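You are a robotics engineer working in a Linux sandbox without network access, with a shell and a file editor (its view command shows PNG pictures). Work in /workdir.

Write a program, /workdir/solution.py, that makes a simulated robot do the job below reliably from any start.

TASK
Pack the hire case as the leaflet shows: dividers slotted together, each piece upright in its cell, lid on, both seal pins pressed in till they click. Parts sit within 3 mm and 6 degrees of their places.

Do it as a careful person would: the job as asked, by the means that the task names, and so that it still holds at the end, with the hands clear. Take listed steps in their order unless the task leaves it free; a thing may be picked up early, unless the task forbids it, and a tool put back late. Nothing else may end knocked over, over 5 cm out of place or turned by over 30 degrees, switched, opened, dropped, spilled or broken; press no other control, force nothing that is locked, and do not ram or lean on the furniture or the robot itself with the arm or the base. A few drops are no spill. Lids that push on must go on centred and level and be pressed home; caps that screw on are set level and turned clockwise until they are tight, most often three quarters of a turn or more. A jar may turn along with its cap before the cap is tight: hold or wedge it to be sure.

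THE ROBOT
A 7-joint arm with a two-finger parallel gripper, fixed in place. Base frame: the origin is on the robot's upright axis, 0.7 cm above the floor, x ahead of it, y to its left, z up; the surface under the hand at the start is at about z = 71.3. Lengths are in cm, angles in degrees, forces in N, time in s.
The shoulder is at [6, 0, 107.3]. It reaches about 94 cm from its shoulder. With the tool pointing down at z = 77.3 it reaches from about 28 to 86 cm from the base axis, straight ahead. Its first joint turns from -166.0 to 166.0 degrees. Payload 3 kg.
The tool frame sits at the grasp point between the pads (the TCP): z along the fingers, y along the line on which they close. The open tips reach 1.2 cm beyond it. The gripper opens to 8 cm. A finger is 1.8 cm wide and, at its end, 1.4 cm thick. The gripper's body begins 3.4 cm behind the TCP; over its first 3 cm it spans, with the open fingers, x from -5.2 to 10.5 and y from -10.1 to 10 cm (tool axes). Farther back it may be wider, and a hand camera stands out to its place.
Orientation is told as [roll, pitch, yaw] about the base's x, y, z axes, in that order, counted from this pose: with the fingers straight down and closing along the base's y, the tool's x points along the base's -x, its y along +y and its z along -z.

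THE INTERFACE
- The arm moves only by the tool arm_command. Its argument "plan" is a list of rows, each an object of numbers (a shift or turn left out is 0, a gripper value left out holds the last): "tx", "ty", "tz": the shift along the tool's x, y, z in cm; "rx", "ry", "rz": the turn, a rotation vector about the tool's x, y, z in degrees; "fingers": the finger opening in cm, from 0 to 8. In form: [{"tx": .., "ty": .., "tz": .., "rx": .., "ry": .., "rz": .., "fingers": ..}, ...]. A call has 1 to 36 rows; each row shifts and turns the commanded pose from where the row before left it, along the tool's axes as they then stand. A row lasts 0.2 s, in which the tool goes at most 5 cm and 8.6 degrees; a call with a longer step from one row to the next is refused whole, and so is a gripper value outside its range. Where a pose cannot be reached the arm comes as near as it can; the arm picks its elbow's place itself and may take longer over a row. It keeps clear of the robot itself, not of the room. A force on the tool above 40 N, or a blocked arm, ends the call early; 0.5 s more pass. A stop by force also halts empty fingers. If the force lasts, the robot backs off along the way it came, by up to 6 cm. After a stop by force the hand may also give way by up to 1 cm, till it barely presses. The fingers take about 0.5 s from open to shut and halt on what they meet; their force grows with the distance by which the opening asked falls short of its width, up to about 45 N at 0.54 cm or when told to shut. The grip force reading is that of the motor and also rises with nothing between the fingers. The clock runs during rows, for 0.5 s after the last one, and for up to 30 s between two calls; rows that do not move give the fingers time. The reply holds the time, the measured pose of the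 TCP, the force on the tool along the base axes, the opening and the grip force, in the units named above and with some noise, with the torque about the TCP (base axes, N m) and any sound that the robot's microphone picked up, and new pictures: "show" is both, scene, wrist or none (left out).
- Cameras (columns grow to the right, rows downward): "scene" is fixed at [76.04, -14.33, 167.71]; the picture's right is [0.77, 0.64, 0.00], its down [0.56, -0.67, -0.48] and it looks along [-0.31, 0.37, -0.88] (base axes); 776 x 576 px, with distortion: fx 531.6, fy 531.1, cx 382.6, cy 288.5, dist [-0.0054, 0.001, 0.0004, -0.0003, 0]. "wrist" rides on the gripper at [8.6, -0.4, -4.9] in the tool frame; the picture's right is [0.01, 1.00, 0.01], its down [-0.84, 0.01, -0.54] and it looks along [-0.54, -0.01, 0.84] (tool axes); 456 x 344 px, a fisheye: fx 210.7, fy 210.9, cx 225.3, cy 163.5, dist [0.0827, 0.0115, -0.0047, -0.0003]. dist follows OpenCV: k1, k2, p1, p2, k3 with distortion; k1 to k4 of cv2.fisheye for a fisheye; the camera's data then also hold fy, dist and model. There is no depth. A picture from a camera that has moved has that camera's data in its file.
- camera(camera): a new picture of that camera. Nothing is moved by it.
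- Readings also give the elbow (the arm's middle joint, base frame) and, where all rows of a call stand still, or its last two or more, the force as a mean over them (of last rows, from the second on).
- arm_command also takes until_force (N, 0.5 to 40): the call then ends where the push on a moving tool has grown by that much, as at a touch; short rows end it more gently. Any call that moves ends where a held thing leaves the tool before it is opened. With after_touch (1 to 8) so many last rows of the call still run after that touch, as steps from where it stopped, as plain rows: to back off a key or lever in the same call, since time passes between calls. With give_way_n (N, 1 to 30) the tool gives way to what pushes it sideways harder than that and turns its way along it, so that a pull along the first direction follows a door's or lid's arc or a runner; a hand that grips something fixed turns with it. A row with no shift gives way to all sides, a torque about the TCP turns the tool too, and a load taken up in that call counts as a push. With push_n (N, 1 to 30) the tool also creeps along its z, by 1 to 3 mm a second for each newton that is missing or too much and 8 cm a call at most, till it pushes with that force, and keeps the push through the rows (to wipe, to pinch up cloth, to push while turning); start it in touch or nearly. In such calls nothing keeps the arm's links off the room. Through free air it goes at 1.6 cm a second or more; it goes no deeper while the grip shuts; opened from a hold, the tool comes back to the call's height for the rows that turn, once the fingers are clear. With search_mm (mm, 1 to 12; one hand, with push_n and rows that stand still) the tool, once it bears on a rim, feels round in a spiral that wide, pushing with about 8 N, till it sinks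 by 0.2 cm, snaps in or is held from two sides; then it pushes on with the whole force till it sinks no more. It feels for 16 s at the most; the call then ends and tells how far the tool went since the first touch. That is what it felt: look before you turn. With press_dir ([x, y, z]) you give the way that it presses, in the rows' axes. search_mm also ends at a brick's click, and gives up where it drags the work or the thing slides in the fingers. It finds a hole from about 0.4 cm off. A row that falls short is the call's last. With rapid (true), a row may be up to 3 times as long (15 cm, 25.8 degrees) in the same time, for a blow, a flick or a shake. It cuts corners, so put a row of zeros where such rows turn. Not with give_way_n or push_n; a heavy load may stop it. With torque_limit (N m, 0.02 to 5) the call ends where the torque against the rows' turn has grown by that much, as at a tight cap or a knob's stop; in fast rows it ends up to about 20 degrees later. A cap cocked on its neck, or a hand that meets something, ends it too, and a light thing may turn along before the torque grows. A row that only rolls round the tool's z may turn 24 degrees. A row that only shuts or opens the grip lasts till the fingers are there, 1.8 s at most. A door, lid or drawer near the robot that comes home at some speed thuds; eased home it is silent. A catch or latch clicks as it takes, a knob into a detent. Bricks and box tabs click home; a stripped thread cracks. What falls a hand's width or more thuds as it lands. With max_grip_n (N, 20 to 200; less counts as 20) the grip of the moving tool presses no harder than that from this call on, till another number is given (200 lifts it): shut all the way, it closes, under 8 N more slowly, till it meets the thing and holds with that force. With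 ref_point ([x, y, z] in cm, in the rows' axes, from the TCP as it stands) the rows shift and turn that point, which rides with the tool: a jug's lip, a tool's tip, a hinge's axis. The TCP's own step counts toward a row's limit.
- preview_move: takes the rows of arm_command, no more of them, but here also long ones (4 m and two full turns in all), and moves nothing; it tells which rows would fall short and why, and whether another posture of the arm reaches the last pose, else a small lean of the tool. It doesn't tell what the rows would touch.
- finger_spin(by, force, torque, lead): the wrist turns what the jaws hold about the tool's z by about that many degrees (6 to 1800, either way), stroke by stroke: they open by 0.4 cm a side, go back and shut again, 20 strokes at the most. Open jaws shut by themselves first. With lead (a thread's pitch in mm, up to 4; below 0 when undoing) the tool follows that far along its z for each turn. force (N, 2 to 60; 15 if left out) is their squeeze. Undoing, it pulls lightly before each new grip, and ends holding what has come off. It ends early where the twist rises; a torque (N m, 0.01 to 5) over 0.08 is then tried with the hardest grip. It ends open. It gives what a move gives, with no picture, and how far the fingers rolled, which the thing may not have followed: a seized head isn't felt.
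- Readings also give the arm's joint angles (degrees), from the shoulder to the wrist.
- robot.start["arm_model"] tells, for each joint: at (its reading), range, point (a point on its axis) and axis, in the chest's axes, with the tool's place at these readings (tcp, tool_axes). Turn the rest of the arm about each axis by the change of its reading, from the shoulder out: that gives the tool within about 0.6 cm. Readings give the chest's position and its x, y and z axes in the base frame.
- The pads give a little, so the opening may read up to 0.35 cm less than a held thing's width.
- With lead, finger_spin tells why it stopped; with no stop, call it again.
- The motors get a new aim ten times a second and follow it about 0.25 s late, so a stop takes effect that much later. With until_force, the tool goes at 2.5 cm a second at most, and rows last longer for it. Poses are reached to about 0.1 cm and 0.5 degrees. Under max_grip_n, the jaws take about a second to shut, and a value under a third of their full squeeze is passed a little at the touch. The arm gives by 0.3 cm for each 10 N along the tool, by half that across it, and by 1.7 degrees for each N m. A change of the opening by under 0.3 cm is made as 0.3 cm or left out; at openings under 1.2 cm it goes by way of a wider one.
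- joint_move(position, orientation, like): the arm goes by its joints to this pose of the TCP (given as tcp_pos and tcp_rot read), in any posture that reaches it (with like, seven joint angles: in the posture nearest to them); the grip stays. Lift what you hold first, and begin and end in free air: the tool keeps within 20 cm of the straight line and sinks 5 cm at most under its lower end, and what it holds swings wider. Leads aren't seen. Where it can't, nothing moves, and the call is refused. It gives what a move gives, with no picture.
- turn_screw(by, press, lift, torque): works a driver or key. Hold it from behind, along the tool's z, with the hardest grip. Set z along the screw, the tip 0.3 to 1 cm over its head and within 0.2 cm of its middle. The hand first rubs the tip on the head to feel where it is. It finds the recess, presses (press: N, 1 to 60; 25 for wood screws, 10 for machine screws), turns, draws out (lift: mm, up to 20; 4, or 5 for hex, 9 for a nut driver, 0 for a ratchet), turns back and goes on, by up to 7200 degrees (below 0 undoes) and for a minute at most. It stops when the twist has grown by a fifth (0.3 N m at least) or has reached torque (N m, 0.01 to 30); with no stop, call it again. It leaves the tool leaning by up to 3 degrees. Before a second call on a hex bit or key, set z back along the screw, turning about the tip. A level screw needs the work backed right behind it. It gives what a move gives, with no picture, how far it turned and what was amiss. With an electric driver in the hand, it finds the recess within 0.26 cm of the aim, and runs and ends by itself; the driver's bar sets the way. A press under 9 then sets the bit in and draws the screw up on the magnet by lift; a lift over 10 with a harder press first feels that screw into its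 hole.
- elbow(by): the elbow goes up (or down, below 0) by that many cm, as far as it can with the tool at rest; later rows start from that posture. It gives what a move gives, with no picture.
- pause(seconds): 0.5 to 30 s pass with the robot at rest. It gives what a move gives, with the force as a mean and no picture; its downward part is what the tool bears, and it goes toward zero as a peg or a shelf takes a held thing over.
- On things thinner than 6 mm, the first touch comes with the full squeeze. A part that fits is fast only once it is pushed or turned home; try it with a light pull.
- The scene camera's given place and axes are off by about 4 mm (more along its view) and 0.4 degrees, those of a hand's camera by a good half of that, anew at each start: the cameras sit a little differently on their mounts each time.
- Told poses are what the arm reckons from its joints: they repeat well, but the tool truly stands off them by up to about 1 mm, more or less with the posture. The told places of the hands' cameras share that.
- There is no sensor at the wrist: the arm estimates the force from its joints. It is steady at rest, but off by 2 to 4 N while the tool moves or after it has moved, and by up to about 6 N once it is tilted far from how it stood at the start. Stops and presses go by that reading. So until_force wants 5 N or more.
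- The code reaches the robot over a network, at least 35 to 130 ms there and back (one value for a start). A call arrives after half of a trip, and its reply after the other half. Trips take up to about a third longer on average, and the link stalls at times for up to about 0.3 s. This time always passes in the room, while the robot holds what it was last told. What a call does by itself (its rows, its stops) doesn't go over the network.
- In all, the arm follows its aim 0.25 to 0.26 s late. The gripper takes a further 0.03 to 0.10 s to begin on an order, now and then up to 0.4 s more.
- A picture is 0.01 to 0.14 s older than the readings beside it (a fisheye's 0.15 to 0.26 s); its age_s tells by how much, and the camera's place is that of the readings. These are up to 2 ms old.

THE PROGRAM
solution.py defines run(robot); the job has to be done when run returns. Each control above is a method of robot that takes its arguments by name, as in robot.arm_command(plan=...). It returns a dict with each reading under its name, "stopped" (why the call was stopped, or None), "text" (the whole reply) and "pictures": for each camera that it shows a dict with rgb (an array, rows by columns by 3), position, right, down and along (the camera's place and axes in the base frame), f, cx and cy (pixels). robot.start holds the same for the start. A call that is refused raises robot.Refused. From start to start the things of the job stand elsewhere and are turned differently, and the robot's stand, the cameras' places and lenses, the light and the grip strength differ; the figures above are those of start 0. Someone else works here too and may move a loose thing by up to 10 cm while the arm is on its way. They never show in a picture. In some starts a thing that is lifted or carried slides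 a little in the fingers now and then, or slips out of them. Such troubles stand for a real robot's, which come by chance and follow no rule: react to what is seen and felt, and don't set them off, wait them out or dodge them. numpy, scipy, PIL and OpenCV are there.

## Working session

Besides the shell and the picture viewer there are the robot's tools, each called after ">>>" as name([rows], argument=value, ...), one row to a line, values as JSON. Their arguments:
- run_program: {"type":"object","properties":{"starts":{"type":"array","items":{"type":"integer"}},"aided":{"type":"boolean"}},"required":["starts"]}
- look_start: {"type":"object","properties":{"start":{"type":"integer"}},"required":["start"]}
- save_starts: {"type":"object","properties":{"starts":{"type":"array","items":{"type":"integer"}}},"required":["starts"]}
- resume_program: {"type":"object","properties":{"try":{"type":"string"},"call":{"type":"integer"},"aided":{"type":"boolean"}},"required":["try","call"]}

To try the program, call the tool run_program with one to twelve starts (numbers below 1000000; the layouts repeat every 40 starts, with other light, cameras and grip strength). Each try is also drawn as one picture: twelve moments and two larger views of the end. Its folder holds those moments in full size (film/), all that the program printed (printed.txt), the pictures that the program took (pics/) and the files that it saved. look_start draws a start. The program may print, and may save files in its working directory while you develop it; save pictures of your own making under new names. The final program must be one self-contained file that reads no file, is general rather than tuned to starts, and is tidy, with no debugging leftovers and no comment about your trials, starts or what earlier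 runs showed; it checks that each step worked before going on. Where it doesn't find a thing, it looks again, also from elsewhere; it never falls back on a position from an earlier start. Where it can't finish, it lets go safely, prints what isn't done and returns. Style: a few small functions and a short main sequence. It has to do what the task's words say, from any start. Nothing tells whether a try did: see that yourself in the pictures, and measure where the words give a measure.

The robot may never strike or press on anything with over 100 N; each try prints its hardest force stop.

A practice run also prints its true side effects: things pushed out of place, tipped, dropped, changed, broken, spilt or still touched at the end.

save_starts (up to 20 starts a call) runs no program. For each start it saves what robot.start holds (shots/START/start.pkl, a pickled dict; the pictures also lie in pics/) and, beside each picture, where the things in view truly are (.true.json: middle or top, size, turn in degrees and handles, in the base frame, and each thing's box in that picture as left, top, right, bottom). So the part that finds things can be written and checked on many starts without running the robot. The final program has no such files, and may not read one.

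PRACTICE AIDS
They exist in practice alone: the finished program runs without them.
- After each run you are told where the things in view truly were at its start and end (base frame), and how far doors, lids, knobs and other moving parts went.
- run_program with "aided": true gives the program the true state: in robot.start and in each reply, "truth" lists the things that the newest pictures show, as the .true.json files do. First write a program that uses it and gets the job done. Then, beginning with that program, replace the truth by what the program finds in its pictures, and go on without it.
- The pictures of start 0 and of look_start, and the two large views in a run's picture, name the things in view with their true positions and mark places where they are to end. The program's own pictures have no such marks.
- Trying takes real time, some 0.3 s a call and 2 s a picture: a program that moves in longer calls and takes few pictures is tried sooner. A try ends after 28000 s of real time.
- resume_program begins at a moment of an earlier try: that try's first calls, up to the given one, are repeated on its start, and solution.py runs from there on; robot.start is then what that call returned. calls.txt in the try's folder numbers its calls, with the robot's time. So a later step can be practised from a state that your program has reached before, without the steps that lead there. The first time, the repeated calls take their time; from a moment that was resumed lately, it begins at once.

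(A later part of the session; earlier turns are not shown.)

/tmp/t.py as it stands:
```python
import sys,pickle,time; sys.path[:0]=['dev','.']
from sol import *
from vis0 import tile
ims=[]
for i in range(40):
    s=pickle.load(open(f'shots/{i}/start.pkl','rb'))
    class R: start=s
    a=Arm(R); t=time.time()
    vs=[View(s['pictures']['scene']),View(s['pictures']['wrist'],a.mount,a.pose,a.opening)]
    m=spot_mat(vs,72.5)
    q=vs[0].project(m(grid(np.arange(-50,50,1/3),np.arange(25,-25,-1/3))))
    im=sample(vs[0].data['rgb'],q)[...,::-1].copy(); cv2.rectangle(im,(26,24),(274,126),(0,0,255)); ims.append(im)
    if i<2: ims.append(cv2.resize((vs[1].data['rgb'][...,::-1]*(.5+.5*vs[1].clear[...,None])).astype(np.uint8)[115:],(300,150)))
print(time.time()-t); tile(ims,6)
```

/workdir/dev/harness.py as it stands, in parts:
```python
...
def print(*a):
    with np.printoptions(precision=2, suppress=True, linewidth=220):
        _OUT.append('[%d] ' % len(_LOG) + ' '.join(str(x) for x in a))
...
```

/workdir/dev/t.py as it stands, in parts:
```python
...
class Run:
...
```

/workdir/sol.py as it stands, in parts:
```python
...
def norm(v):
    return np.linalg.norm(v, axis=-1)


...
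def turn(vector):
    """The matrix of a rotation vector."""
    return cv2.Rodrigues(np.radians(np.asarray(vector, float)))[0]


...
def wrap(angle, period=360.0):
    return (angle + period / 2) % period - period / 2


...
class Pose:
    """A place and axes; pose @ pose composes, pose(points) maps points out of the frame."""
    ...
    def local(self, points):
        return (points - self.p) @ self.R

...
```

>>> run_program(starts=[183,184,185,186,187,188,189,190,191,192,193,194], aided=true)

```text
start 183: the program ran to its end; ended at 1413 s after 565 calls; force stops 0; side effects: none; picture: runs/070_start183/film.png
truly, at the start (base frame, cm): long divider middle [29.3, 46.6, 75.1], turned 133.0 degrees; long divider middle [32.5, 48.6, 75.1], turned 134.0 degrees; short divider middle [24.1, 40.8, 75.1], turned 126.0 degrees; short divider middle [25.5, 43.1, 75.1], turned 133.0 degrees; short divider middle [27.4, 44.8, 75.1], turned 133.0 degrees; shot glass middle [40.6, 17.6, 75.8], turned 133.0 degrees; shot glass middle [70.6, -13.4, 75.6], turned -138.0 degrees; shot glass middle [79.6, 2.7, 76.1], turned 143.0 degrees; shot glass middle [63.7, 0.8, 76.1], turned -2.0 degrees; votive glass middle [64.5, 12.4, 76.0], turned -73.0 degrees; votive glass middle [77.5, -7.1, 75.5], turned 21.0 degrees; votive glass middle [92.4, 15.6, 75.8], turned -164.0 degrees; votive glass middle [51.7, 16.1, 76.0], turned 82.0 degrees; sauce pot middle [82.3, 22.8, 75.9], turned 159.0 degrees; sauce pot middle [76.8, 9.7, 75.9], turned -49.0 degrees; sauce pot middle [52.8, 9.5, 75.9], turned 23.0 degrees
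truly, at the end (base frame, cm): long divider middle [55.7, 29.7, 75.4], turned 131.0 degrees; long divider middle [60.1, 33.6, 75.4], turned 131.0 degrees; short divider middle [58.0, 31.7, 75.5], turned 41.0 degrees; short divider middle [54.1, 36.1, 75.5], turned 41.0 degrees; short divider middle [61.8, 27.3, 75.5], turned 41.0 degrees; shot glass middle [55.5, 25.6, 76.5], turned 144.0 degrees; shot glass middle [60.3, 37.8, 76.5], turned -172.0 degrees; shot glass middle [51.4, 30.0, 76.5], turned 168.0 degrees; shot glass middle [64.2, 33.3, 76.5], turned 29.0 degrees; votive glass middle [52.0, 38.4, 76.4], turned -47.0 degrees; votive glass middle [59.9, 29.6, 76.4], turned 63.0 degrees; votive glass middle [63.8, 25.0, 76.4], turned 18.0 degrees; votive glass middle [55.8, 33.9, 76.4], turned 110.0 degrees; sauce pot middle [56.4, 42.1, 76.3], turned -175.0 degrees; sauce pot middle [59.4, 21.3, 76.3], turned -26.0 degrees; sauce pot middle [68.1, 29.0, 76.3], turned 50.0 degrees
cpu 68 calls 566 pics 192

start 184: the program ran to its end; ended at 1471 s after 581 calls; force stops 0; side effects: none; picture: runs/070_start184/film.png
truly, at the start (base frame, cm): long divider middle [39.1, 39.5, 74.4], turned 98.0 degrees; long divider middle [40.7, 40.7, 74.4], turned 97.0 degrees; short divider middle [29.9, 37.4, 74.4], turned 90.0 degrees; short divider middle [32.7, 39.7, 74.4], turned -83.0 degrees; short divider middle [35.4, 40.0, 74.4], turned 97.0 degrees; shot glass middle [37.4, -10.6, 75.5], turned 29.0 degrees; shot glass middle [41.1, -1.6, 75.5], turned -42.0 degrees; shot glass middle [65.8, 14.2, 75.5], turned -51.0 degrees; shot glass middle [66.6, -28.6, 75.5], turned 175.0 degrees; votive glass middle [37.6, -22.1, 75.4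], turned -69.0 degrees; votive glass middle [68.9, -12.6, 75.4], turned 42.0 degrees; votive glass middle [34.9, -2.9, 75.4], turned 76.0 degrees; votive glass middle [57.8, -20.2, 75.4], turned 50.0 degrees; sauce pot middle [47.9, -13.1, 75.3], turned -58.0 degrees; sauce pot middle [55.9, -32.1, 75.0], turned 32.0 degrees; sauce pot middle [42.1, -29.4, 75.3], turned 62.0 degrees
truly, at the end (base frame, cm): long divider middle [50.8, 10.4, 74.8], turned 97.0 degrees; long divider middle [56.9, 11.2, 74.8], turned 97.0 degrees; short divider middle [53.8, 10.9, 74.8], turned 7.0 degrees; short divider middle [54.6, 4.7, 74.8], turned -173.0 degrees; short divider middle [53.0, 16.9, 74.8], turned 7.0 degrees; shot glass middle [60.3, 8.5, 75.9], turned 51.0 degrees; shot glass middle [59.7, 14.5, 75.9], turned 54.0 degrees; shot glass middle [48.1, 7.0, 75.9], turned -15.0 degrees; shot glass middle [47.3, 13.1, 75.9], turned -150.0 degrees; votive glass middle [54.1, 7.8, 75.8], turned -77.0 degrees; votive glass middle [52.8, 20.0, 75.8], turned 64.0 degrees; votive glass middle [55.0, 1.6, 75.8], turned 158.0 degrees; votive glass middle [53.5, 13.9, 75.8], turned 73.0 degrees; sauce pot middle [58.8, 20.6, 75.7], turned -36.0 degrees; sauce pot middle [48.8, 0.8, 75.7], turned 164.0 degrees; sauce pot middle [46.6, 19.2, 75.7], turned 114.0 degrees
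cpu 64 calls 582 pics 171

start 185: the program ran to its end; ended at 1335 s after 541 calls; force stops 0; side effects: none; picture: runs/070_start185/film.png
truly, at the start (base frame, cm): long divider middle [27.9, 50.0, 74.7], turned 129.0 degrees; long divider middle [30.0, 51.7, 74.7], turned 129.0 degrees; short divider middle [20.9, 43.9, 74.7], turned 125.0 degrees; short divider middle [23.8, 46.7, 74.7], turned 129.0 degrees; short divider middle [25.9, 48.4, 74.7], turned 129.0 degrees; shot glass middle [62.3, 9.2, 75.7], turned -14.0 degrees; shot glass middle [64.5, -7.5, 75.7], turned -69.0 degrees; shot glass middle [49.9, 14.8, 75.7], turned 155.0 degrees; shot glass middle [41.6, 20.4, 75.7], turned -24.0 degrees; votive glass middle [80.7, -1.3, 75.4], turned -59.0 degrees; votive glass middle [72.3, 13.4, 75.6], turned 104.0 degrees; votive glass middle [79.4, 28.0, 75.4], turned -1.0 degrees; votive glass middle [87.5, 6.8, 75.6], turned 149.0 degrees; sauce pot middle [76.9, 4.7, 75.5], turned 46.0 degrees; sauce pot middle [73.9, -7.4, 75.2], turned -21.0 degrees; sauce pot middle [56.6, 3.6, 75.5], turned 169.0 degrees
truly, at the end (base frame, cm): long divider middle [59.0, 35.1, 75.0], turned 129.0 degrees; long divider middle [54.3, 31.3, 75.0], turned 129.0 degrees; short divider middle [56.7, 33.2, 75.0], turned 39.0 degrees; short divider middle [52.9, 37.9, 75.0], turned 39.0 degrees; short divider middle [60.5, 28.4, 75.0], turned 39.0 degrees; shot glass middle [49.9, 31.7, 76.1], turned 10.0 degrees; shot glass middle [53.8, 26.8, 76.1], turned -30.0 degrees; shot glass middle [63.4, 34.6, 76.1], turned 179.0 degrees; shot glass middle [59.4, 39.3, 76.1], turned -15.0 degrees; votive glass middle [54.7, 35.5, 76.0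], turned 56.0 degrees; votive glass middle [50.9, 40.3, 76.0], turned 127.0 degrees; votive glass middle [58.6, 30.8, 76.0], turned 23.0 degrees; votive glass middle [62.3, 26.0, 76.0], turned 172.0 degrees; sauce pot middle [55.7, 44.2, 75.9], turned 84.0 degrees; sauce pot middle [46.2, 36.5, 75.9], turned 92.0 degrees; sauce pot middle [67.2, 29.9, 75.9], turned -152.0 degrees
cpu 52 calls 542 pics 167

start 186: the program ran to its end; ended at 1488 s after 598 calls; force stops 0; side effects: none; picture: runs/070_start186/film.png
truly, at the start (base frame, cm): long divider middle [17.3, 41.5, 75.6], turned -43.0 degrees; long divider middle [19.2, 43.5, 75.6], turned 137.0 degrees; short divider middle [11.8, 35.6, 75.6], turned 137.0 degrees; short divider middle [13.6, 37.6, 75.6], turned 142.0 degrees; short divider middle [15.5, 39.6, 75.6], turned 137.0 degrees; shot glass middle [44.7, 3.0, 76.7], turned 123.0 degrees; shot glass middle [59.0, -0.1, 76.7], turned -126.0 degrees; shot glass middle [48.0, -3.3, 76.4], turned 137.0 degrees; shot glass middle [68.9, -4.7, 76.7], turned -82.0 degrees; votive glass middle [28.0, 18.4, 76.6], turned -110.0 degrees; votive glass middle [65.3, 14.9, 76.6], turned 99.0 degrees; votive glass middle [64.4, -13.2, 76.6], turned -30.0 degrees; votive glass middle [70.2, 28.5, 76.3], turned 105.0 degrees; sauce pot middle [76.1, 19.9, 76.5], turned -60.0 degrees; sauce pot middle [42.8, 14.3, 76.5], turned -170.0 degrees; sauce pot middle [62.7, 7.6, 76.5], turned -116.0 degrees
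truly, at the end (base frame, cm): long divider middle [50.9, 30.4, 76.0], turned -43.0 degrees; long divider middle [46.7, 25.9, 76.0], turned 137.0 degrees; short divider middle [48.8, 28.2, 76.0], turned 47.0 degrees; short divider middle [44.2, 32.4, 76.0], turned 47.0 degrees; short divider middle [53.3, 24.0, 76.0], turned 47.0 degrees; shot glass middle [42.3, 25.8, 77.1], turned 141.0 degrees; shot glass middle [50.8, 34.8, 77.1], turned -76.0 degrees; shot glass middle [46.8, 21.6, 77.1], turned -175.0 degrees; shot glass middle [55.2, 30.7, 77.1], turned -35.0 degrees; votive glass middle [55.5, 21.9, 77.0], turned -75.0 degrees; votive glass middle [46.6, 30.5, 77.0], turned 127.0 degrees; votive glass middle [42.1, 34.4, 77.0], turned -57.0 degrees; votive glass middle [51.0, 26.1, 77.0], turned 116.0 degrees; sauce pot middle [37.8, 30.1, 76.9], turned -43.0 degrees; sauce pot middle [46.2, 39.2, 76.9], turned -138.0 degrees; sauce pot middle [59.8, 26.4, 76.9], turned -84.0 degrees
cpu 60 calls 599 pics 192

start 187: the program ran to its end; ended at 1375 s after 547 calls; force stops 0; side effects: none; picture: runs/070_start187/film.png
truly, at the start (base frame, cm): long divider middle [16.1, 44.4, 75.0], turned 140.0 degrees; long divider middle [17.0, 45.9, 75.0], turned 140.0 degrees; short divider middle [10.5, 38.1, 75.0], turned 140.0 degrees; short divider middle [12.1, 40.0, 75.0], turned 140.0 degrees; short divider middle [13.7, 42.0, 75.0], turned -39.0 degrees; shot glass middle [59.1, 18.5, 76.0], turned -25.0 degrees; shot glass middle [64.3, -6.7, 75.8], turned 62.0 degrees; shot glass middle [71.2, -1.8, 75.4], turned 40.0 degrees; shot glass middle [51.8, 47.2, 75.4], turned 15.0 degrees; votive glass middle [56.4, 10.2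, 75.9], turned -46.0 degrees; votive glass middle [37.9, 15.7, 75.9], turned -99.0 degrees; votive glass middle [75.8, 10.9, 75.9], turned -110.0 degrees; votive glass middle [47.9, 10.2, 75.9], turned 115.0 degrees; sauce pot middle [75.9, 26.9, 75.6], turned -24.0 degrees; sauce pot middle [71.2, 14.1, 75.8], turned 165.0 degrees; sauce pot middle [80.4, 19.3, 75.8], turned -43.0 degrees
truly, at the end (base frame, cm): long divider middle [47.3, 36.0, 75.3], turned 141.0 degrees; long divider middle [43.6, 31.4, 75.3], turned 141.0 degrees; short divider middle [45.5, 33.7, 75.3], turned 51.0 degrees; short divider middle [40.9, 37.4, 75.3], turned 51.0 degrees; short divider middle [50.0, 30.0, 75.3], turned -129.0 degrees; shot glass middle [51.4, 36.4, 76.4], turned 11.0 degrees; shot glass middle [44.0, 27.2, 76.4], turned 143.0 degrees; shot glass middle [39.5, 31.0, 76.4], turned 120.0 degrees; shot glass middle [46.9, 40.2, 76.4], turned 21.0 degrees; votive glass middle [43.1, 35.5, 76.3], turned -10.0 degrees; votive glass middle [47.8, 31.9, 76.3], turned -79.0 degrees; votive glass middle [52.3, 28.2, 76.3], turned -17.0 degrees; votive glass middle [38.6, 39.3, 76.3], turned 151.0 degrees; sauce pot middle [48.5, 23.6, 76.2], turned 12.0 degrees; sauce pot middle [56.1, 32.6, 76.2], turned -159.0 degrees; sauce pot middle [42.3, 43.7, 76.2], turned -7.0 degrees
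cpu 60 calls 548 pics 162

start 188: the program ran to its end; ended at 1306 s after 521 calls; force stops 0; side effects: none; picture: runs/070_start188/film.png
truly, at the start (base frame, cm): long divider middle [12.5, 52.1, 75.1], turned 136.0 degrees; long divider middle [14.3, 54.0, 75.1], turned 136.0 degrees; short divider middle [7.1, 46.5, 75.1], turned 136.0 degrees; short divider middle [8.9, 48.4, 75.1], turned 136.0 degrees; short divider middle [11.9, 49.2, 75.1], turned 135.0 degrees; shot glass middle [44.2, 14.9, 76.2], turned 131.0 degrees; shot glass middle [59.7, 13.0, 76.2], turned -74.0 degrees; shot glass middle [68.1, 28.0, 76.2], turned 118.0 degrees; shot glass middle [36.7, 23.7, 76.2], turned 142.0 degrees; votive glass middle [60.9, 19.6, 76.1], turned 124.0 degrees; votive glass middle [71.4, 21.0, 76.1], turned -177.0 degrees; votive glass middle [47.4, 2.5, 75.8], turned -48.0 degrees; votive glass middle [80.0, 17.2, 75.5], turned -104.0 degrees; sauce pot middle [62.6, 4.4, 76.0], turned 21.0 degrees; sauce pot middle [52.3, 10.2, 76.0], turned -55.0 degrees; sauce pot middle [69.9, 7.8, 75.7], turned 42.0 degrees
truly, at the end (base frame, cm): long divider middle [44.5, 41.4, 75.5], turned 136.0 degrees; long divider middle [40.3, 37.1, 75.5], turned 136.0 degrees; short divider middle [38.1, 43.4, 75.5], turned 46.0 degrees; short divider middle [46.7, 35.1, 75.5], turned 46.0 degrees; short divider middle [42.4, 39.3, 75.5], turned 46.0 degrees; shot glass middle [36.0, 37.1, 76.5], turned 158.0 degrees; shot glass middle [44.4, 45.5, 76.5], turned -43.0 degrees; shot glass middle [48.8, 41.5, 76.5], turned 134.0 degrees; shot glass middle [40.3, 32.9, 76.5], turned 144.0 degrees; votive glass middle [48.8, 33.0, 76.5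], turned 113.0 degrees; votive glass middle [35.9, 45.5, 76.5], turned -150.0 degrees; votive glass middle [40.3, 41.3, 76.5], turned -2.0 degrees; votive glass middle [44.6, 37.2, 76.5], turned -67.0 degrees; sauce pot middle [53.0, 37.4, 76.4], turned 68.0 degrees; sauce pot middle [40.1, 49.8, 76.4], turned -22.0 degrees; sauce pot middle [44.8, 28.7, 76.4], turned 149.0 degrees
cpu 54 calls 522 pics 165

start 189: the program ran to its end; ended at 1716 s after 686 calls; force stops 0; side effects: none; picture: runs/070_start189/film.png
truly, at the start (base frame, cm): long divider middle [25.7, 48.7, 74.3], turned 131.0 degrees; long divider middle [27.7, 50.4, 74.3], turned 131.0 degrees; short divider middle [19.7, 41.8, 74.3], turned 127.0 degrees; short divider middle [21.8, 45.3, 74.3], turned 131.0 degrees; short divider middle [21.6, 48.5, 74.3], turned 132.0 degrees; shot glass middle [73.4, 17.5, 75.4], turned 145.0 degrees; shot glass middle [74.9, -4.5, 75.1], turned -33.0 degrees; shot glass middle [43.8, 11.7, 75.2], turned 18.0 degrees; shot glass middle [82.8, 23.1, 75.1], turned 63.0 degrees; votive glass middle [55.2, 1.3, 75.3], turned 129.0 degrees; votive glass middle [72.6, 33.9, 75.0], turned 32.0 degrees; votive glass middle [68.1, -10.7, 74.7], turned -44.0 degrees; votive glass middle [53.1, 10.5, 75.3], turned 72.0 degrees; sauce pot middle [59.7, -7.3, 74.9], turned 166.0 degrees; sauce pot middle [73.4, 1.3, 75.2], turned 65.0 degrees; sauce pot middle [83.1, 3.7, 75.0], turned -115.0 degrees
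truly, at the end (base frame, cm): long divider middle [57.2, 35.4, 74.7], turned 132.0 degrees; long divider middle [52.7, 31.4, 74.7], turned 132.0 degrees; short divider middle [55.0, 33.4, 74.7], turned 42.0 degrees; short divider middle [50.9, 37.9, 74.7], turned 42.0 degrees; short divider middle [58.9, 29.0, 74.7], turned 42.0 degrees; shot glass middle [57.5, 39.7, 75.7], turned 172.0 degrees; shot glass middle [61.4, 35.1, 75.7], turned -25.0 degrees; shot glass middle [48.5, 31.6, 75.7], turned 47.0 degrees; shot glass middle [52.6, 27.0, 75.7], turned 107.0 degrees; votive glass middle [49.0, 40.1, 75.6], turned 171.0 degrees; votive glass middle [61.1, 26.5, 75.6], turned 45.0 degrees; votive glass middle [52.9, 35.6, 75.6], turned -77.0 degrees; votive glass middle [57.0, 31.2, 75.6], turned 109.0 degrees; sauce pot middle [65.6, 30.7, 75.6], turned -137.0 degrees; sauce pot middle [53.5, 44.1, 75.6], turned 109.0 degrees; sauce pot middle [56.6, 22.6, 75.6], turned -26.0 degrees
cpu 71 calls 687 pics 215

start 190: the program ran to its end; ended at 1586 s after 586 calls; force stops 0; side effects: none; picture: runs/070_start190/film.png
truly, at the start (base frame, cm): long divider middle [21.8, 56.2, 73.7], turned 131.0 degrees; long divider middle [23.8, 57.9, 73.7], turned 131.0 degrees; short divider middle [15.9, 51.1, 73.7], turned 131.0 degrees; short divider middle [17.9, 52.8, 73.7], turned 131.0 degrees; short divider middle [19.9, 54.5, 73.7], turned 131.0 degrees; shot glass middle [71.7, 33.1, 74.7], turned 140.0 degrees; shot glass middle [85.5, 16.5, 74.5], turned -98.0 degrees; shot glass middle [59.3, 5.5, 74.7], turned -133.0 degrees; shot glass middle [48.2, 17.6, 74.7], turned 20.0 degrees; votive glass middle [53.7, 2.1,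 74.4], turned 9.0 degrees; votive glass middle [82.5, 25.8, 74.4], turned -28.0 degrees; votive glass middle [75.4, 14.0, 74.6], turned -155.0 degrees; votive glass middle [69.4, 20.0, 74.6], turned 157.0 degrees; sauce pot middle [65.6, 25.4, 74.5], turned 115.0 degrees; sauce pot middle [68.8, 9.8, 74.5], turned 153.0 degrees; sauce pot middle [58.0, 17.5, 74.5], turned 161.0 degrees
truly, at the end (base frame, cm): long divider middle [53.0, 42.8, 74.1], turned 131.0 degrees; long divider middle [48.5, 38.9, 74.1], turned 131.0 degrees; short divider middle [50.8, 40.8, 74.1], turned 41.0 degrees; short divider middle [46.9, 45.3, 74.1], turned 41.0 degrees; short divider middle [54.7, 36.3, 74.1], turned 41.0 degrees; shot glass middle [53.4, 47.1, 75.1], turned 153.0 degrees; shot glass middle [48.3, 34.5, 75.1], turned -11.0 degrees; shot glass middle [57.3, 42.6, 75.1], turned -91.0 degrees; shot glass middle [44.2, 39.2, 75.1], turned 31.0 degrees; votive glass middle [44.9, 47.6, 75.0], turned 56.0 degrees; votive glass middle [56.6, 34.0, 75.0], turned -92.0 degrees; votive glass middle [48.8, 43.0, 75.0], turned -143.0 degrees; votive glass middle [52.7, 38.6, 75.0], turned 154.0 degrees; sauce pot middle [40.2, 43.7, 74.9], turned 126.0 degrees; sauce pot middle [61.2, 38.0, 74.9], turned 179.0 degrees; sauce pot middle [52.1, 30.0, 74.9], turned -116.0 degrees
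cpu 59 calls 587 pics 206

start 191: the program ran to its end; ended at 1373 s after 554 calls; force stops 0; side effects: none; picture: runs/070_start191/film.png
truly, at the start (base frame, cm): long divider middle [10.0, 60.1, 74.5], turned 138.0 degrees; long divider middle [11.8, 62.1, 74.5], turned 138.0 degrees; short divider middle [4.6, 54.1, 74.5], turned -42.0 degrees; short divider middle [5.3, 57.3, 74.5], turned 132.0 degrees; short divider middle [8.2, 58.1, 74.5], turned 138.0 degrees; shot glass middle [35.0, 31.6, 75.6], turned 158.0 degrees; shot glass middle [55.9, 31.6, 75.6], turned 107.0 degrees; shot glass middle [61.5, 8.5, 75.6], turned -24.0 degrees; shot glass middle [73.1, 27.6, 75.6], turned -110.0 degrees; votive glass middle [57.2, 50.9, 75.5], turned -113.0 degrees; votive glass middle [77.7, 31.4, 75.5], turned -174.0 degrees; votive glass middle [54.1, 13.9, 75.5], turned 141.0 degrees; votive glass middle [69.0, 38.7, 75.5], turned 28.0 degrees; sauce pot middle [39.6, 26.1, 75.4], turned 41.0 degrees; sauce pot middle [63.0, 29.7, 75.4], turned 85.0 degrees; sauce pot middle [55.8, 20.6, 75.4], turned -108.0 degrees
truly, at the end (base frame, cm): long divider middle [43.7, 50.1, 74.9], turned 138.0 degrees; long divider middle [39.6, 45.5, 74.9], turned 138.0 degrees; short divider middle [41.6, 47.9, 74.9], turned -132.0 degrees; short divider middle [46.3, 43.7, 74.9], turned 48.0 degrees; short divider middle [37.0, 52.0, 74.9], turned 48.0 degrees; shot glass middle [43.6, 54.6, 76.0], turned 161.0 degrees; shot glass middle [39.7, 41.1, 76.0], turned 131.0 degrees; shot glass middle [48.2, 50.3, 76.0], turned 9.0 degrees; shot glass middle [35.2, 45.3, 76.0], turned -77.0 degrees; votive glass middle [48.6, 41.6,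 75.9], turned -81.0 degrees; votive glass middle [39.4, 49.9, 75.9], turned -156.0 degrees; votive glass middle [43.9, 45.8, 75.9], turned 174.0 degrees; votive glass middle [34.8, 54.1, 75.9], turned 46.0 degrees; sauce pot middle [30.5, 49.5, 75.8], turned 44.0 degrees; sauce pot middle [38.9, 58.7, 75.8], turned 103.0 degrees; sauce pot middle [44.5, 36.8, 75.8], turned -90.0 degrees
cpu 54 calls 555 pics 170

start 192: the program ran to its end; ended at 1707 s after 630 calls; force stops 0; side effects: none; picture: runs/070_start192/film.png
truly, at the start (base frame, cm): long divider middle [19.7, 64.5, 74.6], turned 136.0 degrees; long divider middle [21.6, 66.4, 74.6], turned 136.0 degrees; short divider middle [14.2, 58.7, 74.6], turned 136.0 degrees; short divider middle [15.0, 62.0, 74.6], turned 130.0 degrees; short divider middle [19.2, 61.8, 74.6], turned 133.0 degrees; shot glass middle [41.2, 28.6, 75.4], turned -147.0 degrees; shot glass middle [74.7, 15.1, 75.3], turned -92.0 degrees; shot glass middle [44.1, 36.0, 75.7], turned -155.0 degrees; shot glass middle [87.7, 29.2, 75.4], turned -144.0 degrees; votive glass middle [70.4, 41.1, 75.6], turned 102.0 degrees; votive glass middle [69.2, 10.9, 75.4], turned 140.0 degrees; votive glass middle [59.1, 23.7, 75.6], turned -170.0 degrees; votive glass middle [68.3, 35.5, 75.6], turned 68.0 degrees; sauce pot middle [79.0, 20.9, 75.2], turned -52.0 degrees; sauce pot middle [56.1, 14.0, 75.2], turned 35.0 degrees; sauce pot middle [74.2, 24.7, 75.5], turned -53.0 degrees
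truly, at the end (base frame, cm): long divider middle [48.6, 49.4, 75.0], turned 137.0 degrees; long divider middle [52.7, 53.9, 75.0], turned 137.0 degrees; short divider middle [55.1, 47.5, 75.0], turned 47.0 degrees; short divider middle [46.2, 55.8, 75.0], turned 47.0 degrees; short divider middle [50.6, 51.6, 75.0], turned 47.0 degrees; shot glass middle [57.1, 54.0, 76.0], turned -144.0 degrees; shot glass middle [44.2, 49.3, 76.0], turned 75.0 degrees; shot glass middle [52.6, 58.1, 76.0], turned -153.0 degrees; shot glass middle [48.8, 45.1, 76.0], turned 143.0 degrees; votive glass middle [48.5, 53.8, 75.9], turned 119.0 degrees; votive glass middle [57.3, 45.2, 75.9], turned -129.0 degrees; votive glass middle [52.9, 49.6, 75.9], turned -154.0 degrees; votive glass middle [43.9, 57.9, 75.9], turned 85.0 degrees; sauce pot middle [39.8, 53.4, 75.9], turned 70.0 degrees; sauce pot middle [48.2, 62.3, 75.9], turned 69.0 degrees; sauce pot middle [61.6, 49.7, 75.9], turned -65.0 degrees
cpu 60 calls 631 pics 220

start 193: the program ran to its end; ended at 1241 s after 504 calls; force stops 0; side effects: none; picture: runs/070_start193/film.png
truly, at the start (base frame, cm): long divider middle [9.6, 55.5, 75.2], turned 137.0 degrees; long divider middle [12.0, 58.2, 75.2], turned 138.0 degrees; short divider middle [3.9, 49.3, 75.2], turned 136.0 degrees; short divider middle [6.2, 51.9, 75.2], turned 137.0 degrees; short divider middle [7.9, 53.7, 75.2], turned 137.0 degrees; shot glass middle [45.8, 6.0, 76.0], turned -101.0 degrees; shot glass middle [46.8, 13.9, 76.3], turned -140.0 degrees; shot glass middle [47.6, 25.1, 76.3], turned 36.0 degrees; shot glass middle [69.6, 32.6, 76.1], turned 36.0 degrees; votive glass middle [35.1, 25.4, 76.2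], turned -7.0 degrees; votive glass middle [55.0, 28.1, 76.2], turned -11.0 degrees; votive glass middle [41.0, 17.7, 76.2], turned -15.0 degrees; votive glass middle [64.9, 38.4, 75.6], turned 137.0 degrees; sauce pot middle [58.7, 3.5, 75.5], turned 12.0 degrees; sauce pot middle [63.0, 12.1, 75.9], turned 78.0 degrees; sauce pot middle [70.7, 15.8, 75.5], turned -9.0 degrees
truly, at the end (base frame, cm): long divider middle [36.8, 41.6, 75.6], turned 136.0 degrees; long divider middle [40.7, 45.7, 75.6], turned 136.0 degrees; short divider middle [38.7, 43.7, 75.6], turned 46.0 degrees; short divider middle [34.6, 47.6, 75.6], turned 46.0 degrees; short divider middle [42.8, 39.7, 75.6], turned 47.0 degrees; shot glass middle [36.9, 37.4, 76.6], turned -67.0 degrees; shot glass middle [32.7, 41.4, 76.6], turned -110.0 degrees; shot glass middle [40.5, 49.8, 76.6], turned 53.0 degrees; shot glass middle [44.8, 45.8, 76.6], turned 53.0 degrees; votive glass middle [36.7, 45.7, 76.5], turned -6.0 degrees; votive glass middle [32.4, 49.6, 76.5], turned 6.0 degrees; votive glass middle [45.0, 37.7, 76.5], turned -28.0 degrees; votive glass middle [40.9, 41.7, 76.5], turned 138.0 degrees; sauce pot middle [48.9, 41.9, 76.4], turned 58.0 degrees; sauce pot middle [41.1, 33.5, 76.4], turned 125.0 degrees; sauce pot middle [28.5, 45.3, 76.4], turned 23.0 degrees
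cpu 47 calls 505 pics 149

start 194: the program ran to its end; ended at 1378 s after 546 calls; force stops 0; side effects: none; picture: runs/070_start194/film.png
truly, at the start (base frame, cm): long divider middle [20.8, 56.4, 74.8], turned 141.0 degrees; long divider middle [22.4, 58.4, 74.8], turned 141.0 degrees; short divider middle [15.5, 48.9, 74.8], turned 141.0 degrees; short divider middle [17.5, 50.9, 74.8], turned 142.0 degrees; short divider middle [20.0, 52.5, 74.8], turned 141.0 degrees; shot glass middle [63.2, 25.0, 75.8], turned -69.0 degrees; shot glass middle [51.5, 26.1, 75.8], turned -159.0 degrees; shot glass middle [68.0, 30.5, 75.8], turned -160.0 degrees; shot glass middle [78.5, 42.9, 75.6], turned 73.0 degrees; votive glass middle [74.8, 6.7, 75.4], turned 26.0 degrees; votive glass middle [63.1, 11.4, 75.7], turned 179.0 degrees; votive glass middle [44.0, 27.8, 75.7], turned -2.0 degrees; votive glass middle [56.0, 17.9, 75.7], turned -136.0 degrees; sauce pot middle [81.2, 18.8, 75.7], turned 34.0 degrees; sauce pot middle [73.3, 19.8, 75.7], turned 37.0 degrees; sauce pot middle [87.4, 23.3, 75.4], turned 137.0 degrees
truly, at the end (base frame, cm): long divider middle [54.2, 48.0, 75.2], turned 141.0 degrees; long divider middle [50.4, 43.3, 75.2], turned 141.0 degrees; short divider middle [52.3, 45.6, 75.2], turned 51.0 degrees; short divider middle [47.6, 49.5, 75.2], turned 51.0 degrees; short divider middle [56.9, 41.8, 75.2], turned 51.0 degrees; shot glass middle [46.1, 42.8, 76.2], turned -49.0 degrees; shot glass middle [53.6, 52.3, 76.2], turned -138.0 degrees; shot glass middle [58.5, 48.5, 76.2], turned -139.0 degrees; shot glass middle [50.8, 39.1, 76.2], turned 32.0 degrees; votive glass middle [59.3, 40.1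, 76.1], turned 134.0 degrees; votive glass middle [45.3, 51.4, 76.1], turned -146.0 degrees; votive glass middle [54.6, 43.8, 76.1], turned -26.0 degrees; votive glass middle [50.0, 47.6, 76.1], turned -100.0 degrees; sauce pot middle [49.1, 56.1, 76.0], turned 84.0 degrees; sauce pot middle [63.2, 44.5, 76.0], turned 73.0 degrees; sauce pot middle [41.4, 46.7, 76.0], turned -143.0 degrees
cpu 47 calls 547 pics 154
```

```bash
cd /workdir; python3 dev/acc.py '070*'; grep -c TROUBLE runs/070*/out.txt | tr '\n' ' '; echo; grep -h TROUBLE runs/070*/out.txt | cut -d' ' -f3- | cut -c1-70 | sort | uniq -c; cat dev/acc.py
```

```text
070_start183 (16, 'max 0.22', 'tilt', 0, 'dz 0.1') snaps 2 thuds 1 True [(-8, -23), (-2, -13)]
070_start184 (16, 'max 0.19', 'tilt', 0, 'dz 0.0') snaps 2 thuds 0 True [(-7, -13), (20, -14)]
070_start185 (16, 'max 0.18', 'tilt', 0, 'dz 0.0') snaps 2 thuds 0 True [(2, 12), (17, -7)]
070_start186 (16, 'max 0.22', 'tilt', 0, 'dz 0.0') snaps 2 thuds 0 True [(-22, -21), (30, -18)]
070_start187 (16, 'max 0.16', 'tilt', 2, 'dz 0.0') snaps 2 thuds 0 True [(-15, -16), (-4, -18)]
070_start188 (16, 'max 0.13', 'tilt', 0, 'dz 0.0') snaps 2 thuds 0 True [(-17, -18), (-10, -24)]
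070_start189 (16, 'max 0.27', 'tilt', 1, 'dz 0.0') snaps 2 thuds 0 True [(20, -10), (21, -6)]
070_start190 (16, 'max 0.14', 'tilt', 0, 'dz 0.0') snaps 2 thuds 0 True [(-30, -23), (11, -19)]
070_start191 (16, 'max 0.19', 'tilt', 0, 'dz 0.0') snaps 2 thuds 0 True [(-12, -21), (-8, -24)]
070_start192 (16, 'max 0.21', 'tilt', 0, 'dz 0.0') snaps 2 thuds 0 True [(-11, -22)]
070_start193 (16, 'max 0.18', 'tilt', 0, 'dz 0.0') snaps 2 thuds 0 True [(-9, -14), (-6, -25)]
070_start194 (16, 'max 0.18', 'tilt', 0, 'dz 0.0') snaps 2 thuds 0 True [(-11, -16), (-8, -20)]
runs/070_start183/out.txt:3 runs/070_start184/out.txt:1 runs/070_start185/out.txt:0 runs/070_start186/out.txt:2 runs/070_start187/out.txt:0 runs/070_start188/out.txt:1 runs/070_start189/out.txt:3 runs/070_start190/out.txt:1 runs/070_start191/out.txt:1 runs/070_start192/out.txt:0 runs/070_start193/out.txt:0 runs/070_start194/out.txt:0 
      2 something is in the hand's way
      1 stopped in row 1: the held thing left the tool; the commanded pose is 
      4 stopped in row 4: the held thing left the tool; the commanded pose is 
      3 stopped in row 5: the held thing left the tool; the commanded pose is 
      1 stopped in row 7: the held thing left the tool; the commanded pose is 
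      1 the fingers missed
exec(open('/workdir/dev/td.py').read())
def acc(T,s):
    D=[t for t in T if 'divider' in t['name']]; c=np.mean([t['centre'] for t in D],0)
    yaw=np.mean([wrap(t['yaw']-D[0]['yaw'],90) for t in D])+D[0]['yaw']; F=Pose(c,turn(yaw*Z))
    E=[norm([wrap(p[0]-3*s,6*s),wrap(p[1],6*s)]) for t in T if t not in D for p in [F.local(np.array(t['centre']))]]
    return len(T),'max %.2f'%max(E),'tilt',max(t['tilt'] for t in T),'dz %.1f'%np.ptp([t['centre'][2] for t in D])
for r in runs(sys.argv[1]):
    if not hasattr(r,"scale"): print(r.path[14:],"no cal"); continue
    T=[l[2]['truth'] for l in r.L if len(l[2].get('truth') or [])>=16]
    txt=open(r.path+'/out.txt').read()
    print(r.path[14:],acc(T[-1],r.scale) if T else '','snaps',sum('snap' in str(l[2].get('heard')) for l in r.L),'thuds',sum('thud' in str(l[2].get('heard')) for l in r.L),'sealed' in txt, sorted({(round(float(a)),round(float(b))) for a,b,c in re.findall(r'\] pin \[ *(\S+) +(\S+).* (\S+)\n',txt[:txt.find('floor')]) if float(c)>.58}))
```

```bash
cd /workdir; grep -B3 -A2 "hand's way\|fingers missed" runs/070*/out.txt | sed 's#runs/070_start##; s#/out.txt##' | cut -c1-190; echo; grep -n "seen\|track\|lid" runs/070_start189/out.txt | cut -c1-110 | tail -34
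```

```text
188-[354]   seen [-0.02  0.06] 1.0 0.97
188-[356] sauce pot [20.46 -1.76  0.  ] 0 grasp [55. 50.  0. -0.] 2.6 relook [-0.04  0.  ] 0.94
188-[359]   missed 1.74 None [ 0.5  2.2 -0.6]
188:[362] TROUBLE the fingers missed
188-[364]   seen [0.08 0.61] 0.29 0.33
188-[371] cups [('sa', 22.5, -7.6, 0, 0.83), ('sa', 41.2, -3.4, 10, 0.68)]
--
189-[604]   down [ 0.09 -0.04  0.05] [-0.07  0.03  0.09] 1.97
189-[610] pin [ 24.62 -16.15   1.  ] 59 90 0.96
189-[612]   grasp [0.6 0.  1.1] [ 5. 55. 74.  7. -6. 50.] 2.1 3.0 0 relook [ 0.   -0.06 -0.02] 0.98
189:[614] TROUBLE something is in the hand's way
189-[616]   seen [ 0.01 -0.1   0.79] 0.02
189-[618]   lid at [ 0.05  0.02 -0.1 ] 0.21 0.79
--
191-[312]   down [-0.06 -0.04 -0.02] [ 0.3  0.  -0.2] 4.65
191-[315]   seen [-0.01  0.06] 0.96 0.75
191-[317] shot glass [21.42 -2.52  0.  ] 0 grasp [59. 88.  0. -0.] 2.6 relook [-0.01  0.04] 0.45
191:[319] TROUBLE something is in the hand's way
191-[321]   seen [-0.68 -0.61] 0.45 0.27
191-[328] cups [('sa', 13.0, -17.4, 0, 0.75), ('sa', 28.0, 1.0, 0, 0.74), ('sa', 28.7, -10.7, 0, 0.7), ('sa', 36.7, 0.1, 0, 0.67), ('sh', 18.3, -9.1, 0, 0.57)]

37:[184]   seen [ 0.04  0.04 -0.1 ] [ 0.   -0.21  0.31] 1.0
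42:[208]   seen [0.04 0.03] 0.99 0.97
45:[220]   seen [ 0.59 -0.56] 0.23 0.31
53:[251]   seen [ 0.02 -0.01] 0.96 0.97
56:[265]   seen [-0.25 -0.18] 0.93 0.84
58:[276]   seen [-0.04  0.07] 0.96 0.97
62:[293]   track [0.31 0.16 0.  ] 0.81 1.0
63:[293]   seen [-0.16  0.07] 0.99 0.97
65:[303]   seen [0.03 0.16] 1.0 0.97
67:[314]   seen [ 0.11 -0.04] 0.99 0.97
73:[343]   seen [0.01 0.04] 1.0 0.82
77:[360]   seen [-0.16 -0.14] 1.0 0.85
79:[371]   seen [-0.08 -0.06] 1.0 0.75
84:[390]   track [-0.09 -0.09  0.  ] 0.05 0.76
85:[390]   seen [ 0.21 -0.15] 0.82 0.83
87:[401]   seen [0.04 0.03] 1.0 0.81
91:[418]   seen [0.14 0.  ] 0.88 0.84
94:[432]   seen [ 0.13 -0.1 ] 0.98 0.93
96:[443]   seen [0.04 0.05] 1.0 0.98
100:[460]   seen [ 0.21 -0.09] 1.0 0.97
102:[471]   seen [0.03 0.05] 0.99 0.98
106:[488]   track [-0.11 -0.05  0.  ] 0.1 0.58
107:[488]   seen [ 0.03 -0.03] 1.0 0.97
111:[505]   seen [-0.03  0.23] 1.0 0.98
113:[516]   seen [0.33 0.31] 1.0 0.9
115:[527]   seen [0.04 0.01] 1.0 0.98
116:[531] lid [-28.98   2.91  -0.19] -1 1.0 0.85
118:[549]   lid on [ 0.06  0.02 -0.09] [ 0.16 -0.06  0.19] 0.76
119:[551]   lid at [ 0.07  0.01 -0.09] 0.19 0.76
136:[616]   seen [ 0.01 -0.1   0.79] 0.02
137:[618]   lid at [ 0.05  0.02 -0.1 ] 0.21 0.79
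146:[655]   seen [ 0.11 -0.03  1.03] 0.93
148:[662]   lid at [ 0.04  0.02 -0.12] 0.31 0.71
152:[680]   seen [ 0.09 -0.1   1.04] 0.98
```

```bash
cd /workdir; cat > /tmp/q6.py <<'E'
exec(open('/workdir/dev/td.py').read())
for name in ('070_start189','070_start187'):
    r=Run(name); s=r.scale
    seq=[(i,l[2]['truth']) for i,l in enumerate(r.L) if len(l[2].get('truth') or [])>=16]
    i,T=seq[-1]
    D=[t for t in T if 'divider' in t['name']]; c=np.mean([t['centre'] for t in D],0)
    F=Pose(c,r.case.R)
    print(name,i,'divider mean vs case',r.case.local(c).round(2), 'scale',round(s,3))
    for t in T:
        p=F.local(np.array(t['centre']))
        print('  ',t['name'][:6],p[:2].round(1),np.round([wrap(p[0],3*s),wrap(p[1],3*s)],2),t['tilt'],round(wrap(t['yaw']-r.case.yaw,90),1) if t in D else '',end=';')
    print()
print(T[0])
E
python3 /tmp/q6.py
```

```text
070_start189 686 divider mean vs case [0.27 0.2  2.28] scale 1.0
   long d [-0.  3.] [-0.    0.01] 0 0.9;   long d [ 0. -3.] [ 0.05 -0.02] 0 0.9;   short  [0.1 0. ] [0.05 0.03] 1 0.9;   short  [-6.  -0.1] [-0.03 -0.1 ] 0 0.9;   short  [5.9 0.1] [-0.06  0.07] 0 0.9;   shot g [-3.   6.1] [-0.05  0.06] 0 ;   shot g [3. 6.] [-0.02 -0.03] 0 ;   shot g [-2.9 -6. ] [ 0.13 -0.05] 0 ;   shot g [ 3.3 -6. ] [0.3  0.01] 0 ;   votive [-8.9 -0.1] [ 0.06 -0.08] 0 ;   votive [9.3 0.1] [0.27 0.09] 0 ;   votive [-3.  -0.1] [ 0.02 -0.1 ] 0 ;   votive [3.  0.1] [0.03 0.09] 0 ;   sauce  [9.1 6.2] [0.06 0.24] 0 ;   sauce  [-9.   5.9] [ 0.01 -0.06] 0 ;   sauce  [ 9.2 -5.9] [0.24 0.13] 0 ;
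070_start187 547 divider mean vs case [ 0.03 -0.26  2.23] scale 0.978
   long d [-0.   2.9] [-0.04  0.01] 0 0.5;   long d [ 0. -3.] [ 0.03 -0.03] 0 0.5;   short  [0. 0.] [0.03 0.03] 0 0.5;   short  [-5.9 -0. ] [-0.01 -0.04] 2 0.5;   short  [5.9 0. ] [-0.01  0.03] 0 0.5;   shot g [2.9 5.9] [-0.06 -0.01] 0 ;   shot g [ 3.  -5.9] [ 0.07 -0.08] 0 ;   shot g [-2.9 -5.9] [ 0.05 -0.01] 0 ;   shot g [-3.   5.9] [-0.09  0.07] 0 ;   votive [-3.  -0.1] [-0.03 -0.11] 0 ;   votive [3.  0.1] [0.02 0.1 ] 0 ;   votive [8.8 0.1] [-0.02  0.1 ] 0 ;   votive [-8.9 -0. ] [-0.06 -0.04] 0 ;   sauce  [ 8.8 -5.9] [-0.03 -0.  ] 0 ;   sauce  [8.9 5.9] [0.12 0.05] 0 ;   sauce  [-8.8  5.7] [ 0.   -0.15] 0 ;
{'name': 'long divider', 'centre': [47.3, 36.0, 75.3], 'size': [22.9, 0.3, 3.8], 'yaw': 141.0, 'tilt': 0, 'foot_top_z': [73.4, 77.2]}
```

```bash
cd /workdir; cat > /tmp/q7.py <<'E'
exec(open('/workdir/dev/td.py').read())
r=Run('070_start189'); s=r.scale; last={}
for i,l in enumerate(r.L):
    T=l[2].get('truth') or []
    D=[t for t in T if 'divider' in t['name'] and abs(r.case.local(np.array(t['centre']))[0])<10]
    if len(D)<5: continue
    c=np.mean([t['centre'] for t in D],0); yaw=np.mean([wrap(t['yaw']-r.case.yaw,90) for t in D]); F=Pose(c,turn((r.case.yaw+yaw)*Z))
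    for t in T:
        p=F.local(np.array(t['centre']))
        if t in D or abs(p[0])>11 or abs(p[1])>8: continue
        key=(round(p[0]/3)*3,round(p[1]/3)*3); e=p[:2]-key
        if key[0]>0 and (key not in last or norm(e-last[key])>0.13):
            print(i,l[3][-45:-29],key,e.round(2),'case',r.case.local(c)[:2].round(2),round(yaw,1)); last[key]=e
def show(name,a,b):
    r=Run(name)
    for i in range(a,b):
        n,kw,o,st=r.L[i]
        if 'tcp_pos' in o: print(i,st[-44:-16],r.case.local(np.array(o['tcp_pos'])).round(1),o['ft_force'],np.round(o['joint angles']).astype(int),(o['stopped'] or '')[11:40])
    return r
show('070_start189',611,616)
r=show('070_start191',316,321)
for i in (316,320,322,323,324): print(i,[r.case.local(np.array(t['centre'])).round(1).tolist() for t in r.L[i][2].get('truth') or [] if 'shot' in t['name']])
E
python3 /tmp/q7.py; sed -n 120,147p runs/070_start189/out.txt | cut -c1-150
```

```text
258 ack_cups/persist (3, 0) [-0.02 -0.02] case [0.06 0.02] -0.1
262 _cups/persist/br (3, 0) [-0.22 -0.24] case [0.06 0.02] -0.1
270 cup_is_in/set_do (3, 0) [-0.09 -0.09] case [0.06 0.02] -0.1
271 cup_is_in/set_do (3, 0) [ 0.12 -0.01] case [0.06 0.02] -0.1
272 /cup_is_in/set_d (3, 0) [-0.02 -0.02] case [0.06 0.02] -0.1
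286 ack_cups/persist (9, 0) [-0.    0.05] case [0.06 0.02] -0.1
298 cup_is_in/set_do (9, 0) [0.13 0.12] case [0.26 0.16] 0.9
309 cup_is_in/set_do (9, 0) [ 0.21 -0.08] case [0.26 0.16] 0.9
353 ack_cups/persist (3, 6) [ 0.16 -0.1 ] case [0.26 0.16] 0.9
355 bring_cup/set_do (3, 6) [ 0.24 -0.31] case [0.26 0.16] 0.9
357 _cups/persist/br (3, 6) [-0.12 -0.11] case [0.26 0.16] 0.9
365 cup_is_in/set_do (3, 6) [-0.06  0.1 ] case [0.26 0.16] 0.9
367 /cup_is_in/set_d (3, 6) [ 0.09 -0.03] case [0.26 0.16] 0.9
411 ack_cups/persist (3, -6) [ 0.17 -0.08] case [0.25 0.17] 0.9
453 ack_cups/persist (9, 6) [ 0.19 -0.01] case [0.25 0.17] 0.9
455 bring_cup/set_do (9, 6) [ 0.34 -0.14] case [0.25 0.17] 0.9
465 cup_is_in/set_do (9, 6) [ 0.19 -0.01] case [0.25 0.17] 0.9
498 ack_cups/persist (9, -6) [0.18 0.02] case [0.25 0.17] 0.9
502 _cups/persist/br (9, -6) [0.03 0.16] case [0.25 0.17] 0.9
510 cup_is_in/set_do (9, -6) [ 0.12 -0.19] case [0.25 0.17] 0.9
511 cup_is_in/set_do (9, -6) [0.18 0.02] case [0.25 0.17] 0.9
513 _cups/persist/cu (9, -6) [0.45 0.18] case [0.25 0.17] 0.9
521 cup_is_in/set_do (9, -6) [ 0.04 -0.13] case [0.25 0.17] 0.9
683 ist/pin_is_in/pr (9, -6) [ 0.15 -0.01] case [0.27 0.2 ] 0.9
611 ke_pin/pick_pin/look_from/go [ 25.7 -14.7   9.6] [-3.7, 2.8, -0.8] [ 22  54 -22  78  10 101 -13] 
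612 ck_pin/take/reach/lower/feel [ 25.7 -14.6   3.6] [-3.1, 2.8, -1.7] [ 22  62 -22  74  12  97 -14] 
613 ck_pin/take/reach/lower/feel [ 25.8 -14.7   2.2] [-4.7, 3.3, -1.2] [ 21  63 -21  74  12  96 -13] row 7: the force on the tool 
614 seal_case/persist/let_go/go [ 25.6 -14.7  14.9] [-3.4, 2.4, -3.8] [ 23  49 -23  79   8 105 -14] 
615 k_along/look_at/look_from/go [-12.6   1.3  12.8] [-0.4, 1.7, -2.0] [ 68  30 -23 115  22  40  59] 
316 ke_cup/pick_cup/look_from/go [21.6 -2.5 13.1] [-1.5, 3.4, 2.7] [ 30  25   2 119  -2  36 -86] 
317 ck_cup/take/reach/lower/feel [21.6 -2.5  8. ] [-2.2, 2.4, 1.0] [ 30  31   2 118  -2  31 -86] 
318 ck_cup/take/reach/lower/feel [21.6 -2.5  7.4] [-1.8, 2.5, 3.2] [ 30  32   2 117  -2  30 -86] row 5: the force on the tool 
319 pack_cups/persist/let_go/go [21.6 -2.6 15. ] [-2.5, 1.7, 1.1] [ 29  23   3 119  -2  38 -86] 
320 in_cell/look_at/look_from/go [-2.4 -6.1 14.1] [-2.5, 2.7, 3.2] [ 60  21   4 122 -38  51 -47] 
316 [[-2.8, 6.2, 3.5], [21.7, -2.5, 3.1], [3.4, 6.2, 3.5], [-2.9, -6.2, 3.5]]
320 [[-2.8, 6.2, 3.5], [18.6, -9.1, 3.1], [3.4, 6.2, 3.5], [-2.9, -6.2, 3.5]]
322 [[-2.8, 6.2, 3.5], [18.6, -9.1, 3.1], [3.4, 6.2, 3.5], [-2.9, -6.2, 3.5]]
323 [[-2.8, 6.2, 3.5], [18.6, -9.1, 3.1], [3.4, 6.2, 3.5], [-2.9, -6.2, 3.5]]
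324 [[-2.8, 6.2, 3.5], [18.6, -9.1, 3.1], [3.4, 6.2, 3.5], [-2.9, -6.2, 3.5]]
[554] pin [20.96 -6.18  1.  ] -163 90 0.99
[556] pin [ 19.55 -10.62   1.  ] 53 90 0.95
[558]   grasp [ 0.5  -0.22 -0.24] [12. 55. 74. 67.  0. -0.] 4.0 1.6 4.0 relook [ 0.   -0.05  0.  ] 1.0
[563]   aside [ 32.49 -16.33   1.  ] [-1. 58. 74. 87. -0.  0.]
[568]   down [ 0.01 -0.01 -0.04] [-0.17  0.03  0.1 ] 3.86
[574] pin [20.96 -6.18  1.  ] -163 90 1.0
[576]   grasp [0.5 0.  0.6] [ 14.  60.  74. 135.   0.  -0.] 2.1 1.6 2.0 relook [ 0.   -0.07  0.05] 0.98
[581]   aside [ 28.49 -16.23   1.  ] [ 2. 56. 74. 39.  0. -0.]
[586]   down [-0.01 -0.03  0.03] [-0.17  0.3   0.1 ] 1.94
[592] pin [ 36.68 -19.61   1.12] 44 90 0.96
[594]   grasp [0.5 0.  0.6] [-7. 60. 74.  3.  0.  0.] 2.1 1.6 2.0 relook [ 0.   -0.03 -0.04] 1.0
[599]   aside [ 24.49 -16.14   1.  ] [ 5. 54. 74.  6.  0. -0.]
[604]   down [ 0.09 -0.04  0.05] [-0.07  0.03  0.09] 1.97
[610] pin [ 24.62 -16.15   1.  ] 59 90 0.96
[612]   grasp [0.6 0.  1.1] [ 5. 55. 74.  7. -6. 50.] 2.1 3.0 0 relook [ 0.   -0.06 -0.02] 0.98
[614] TROUBLE something is in the hand's way
[616]   seen [ 0.01 -0.1   0.79] 0.02
[618]   lid at [ 0.05  0.02 -0.1 ] 0.21 0.79
[621] pin [ 24.61 -16.11   1.  ] 59 90 0.97
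[623] pin [ 29.8  -16.38   1.  ] 129 90 0.96
[625]   grasp [0.5 0.  0.6] [ 1. 57. 74. 80.  0. -0.] 2.1 1.6 2.0 relook [ 0.   -0.01 -0.01] 1.0
[630]   aside [-27.06   3.08   1.  ] [60. 65. 74. 71.  0. -0.]
[635]   down [ 0.23  0.02 -0.02] [-0.07  0.    0.  ] 1.97
[641] pin [-27.05   3.14   1.  ] 179 90 0.99
[643]   grasp [0.6 0.  1.1] [ 60.  65.  74.  71. -47.  17.] 2.1 3.0 0 relook [ 0.   -0.09 -0.03] 1.0
[652]   down [ 0.07 -0.02 -0.21] [-0.08 -0.2   0.15] 1.97
[655]   seen [ 0.11 -0.03  1.03] 0.93
[659]   pressed [ 0.05 -0.01 -0.03] snap
```

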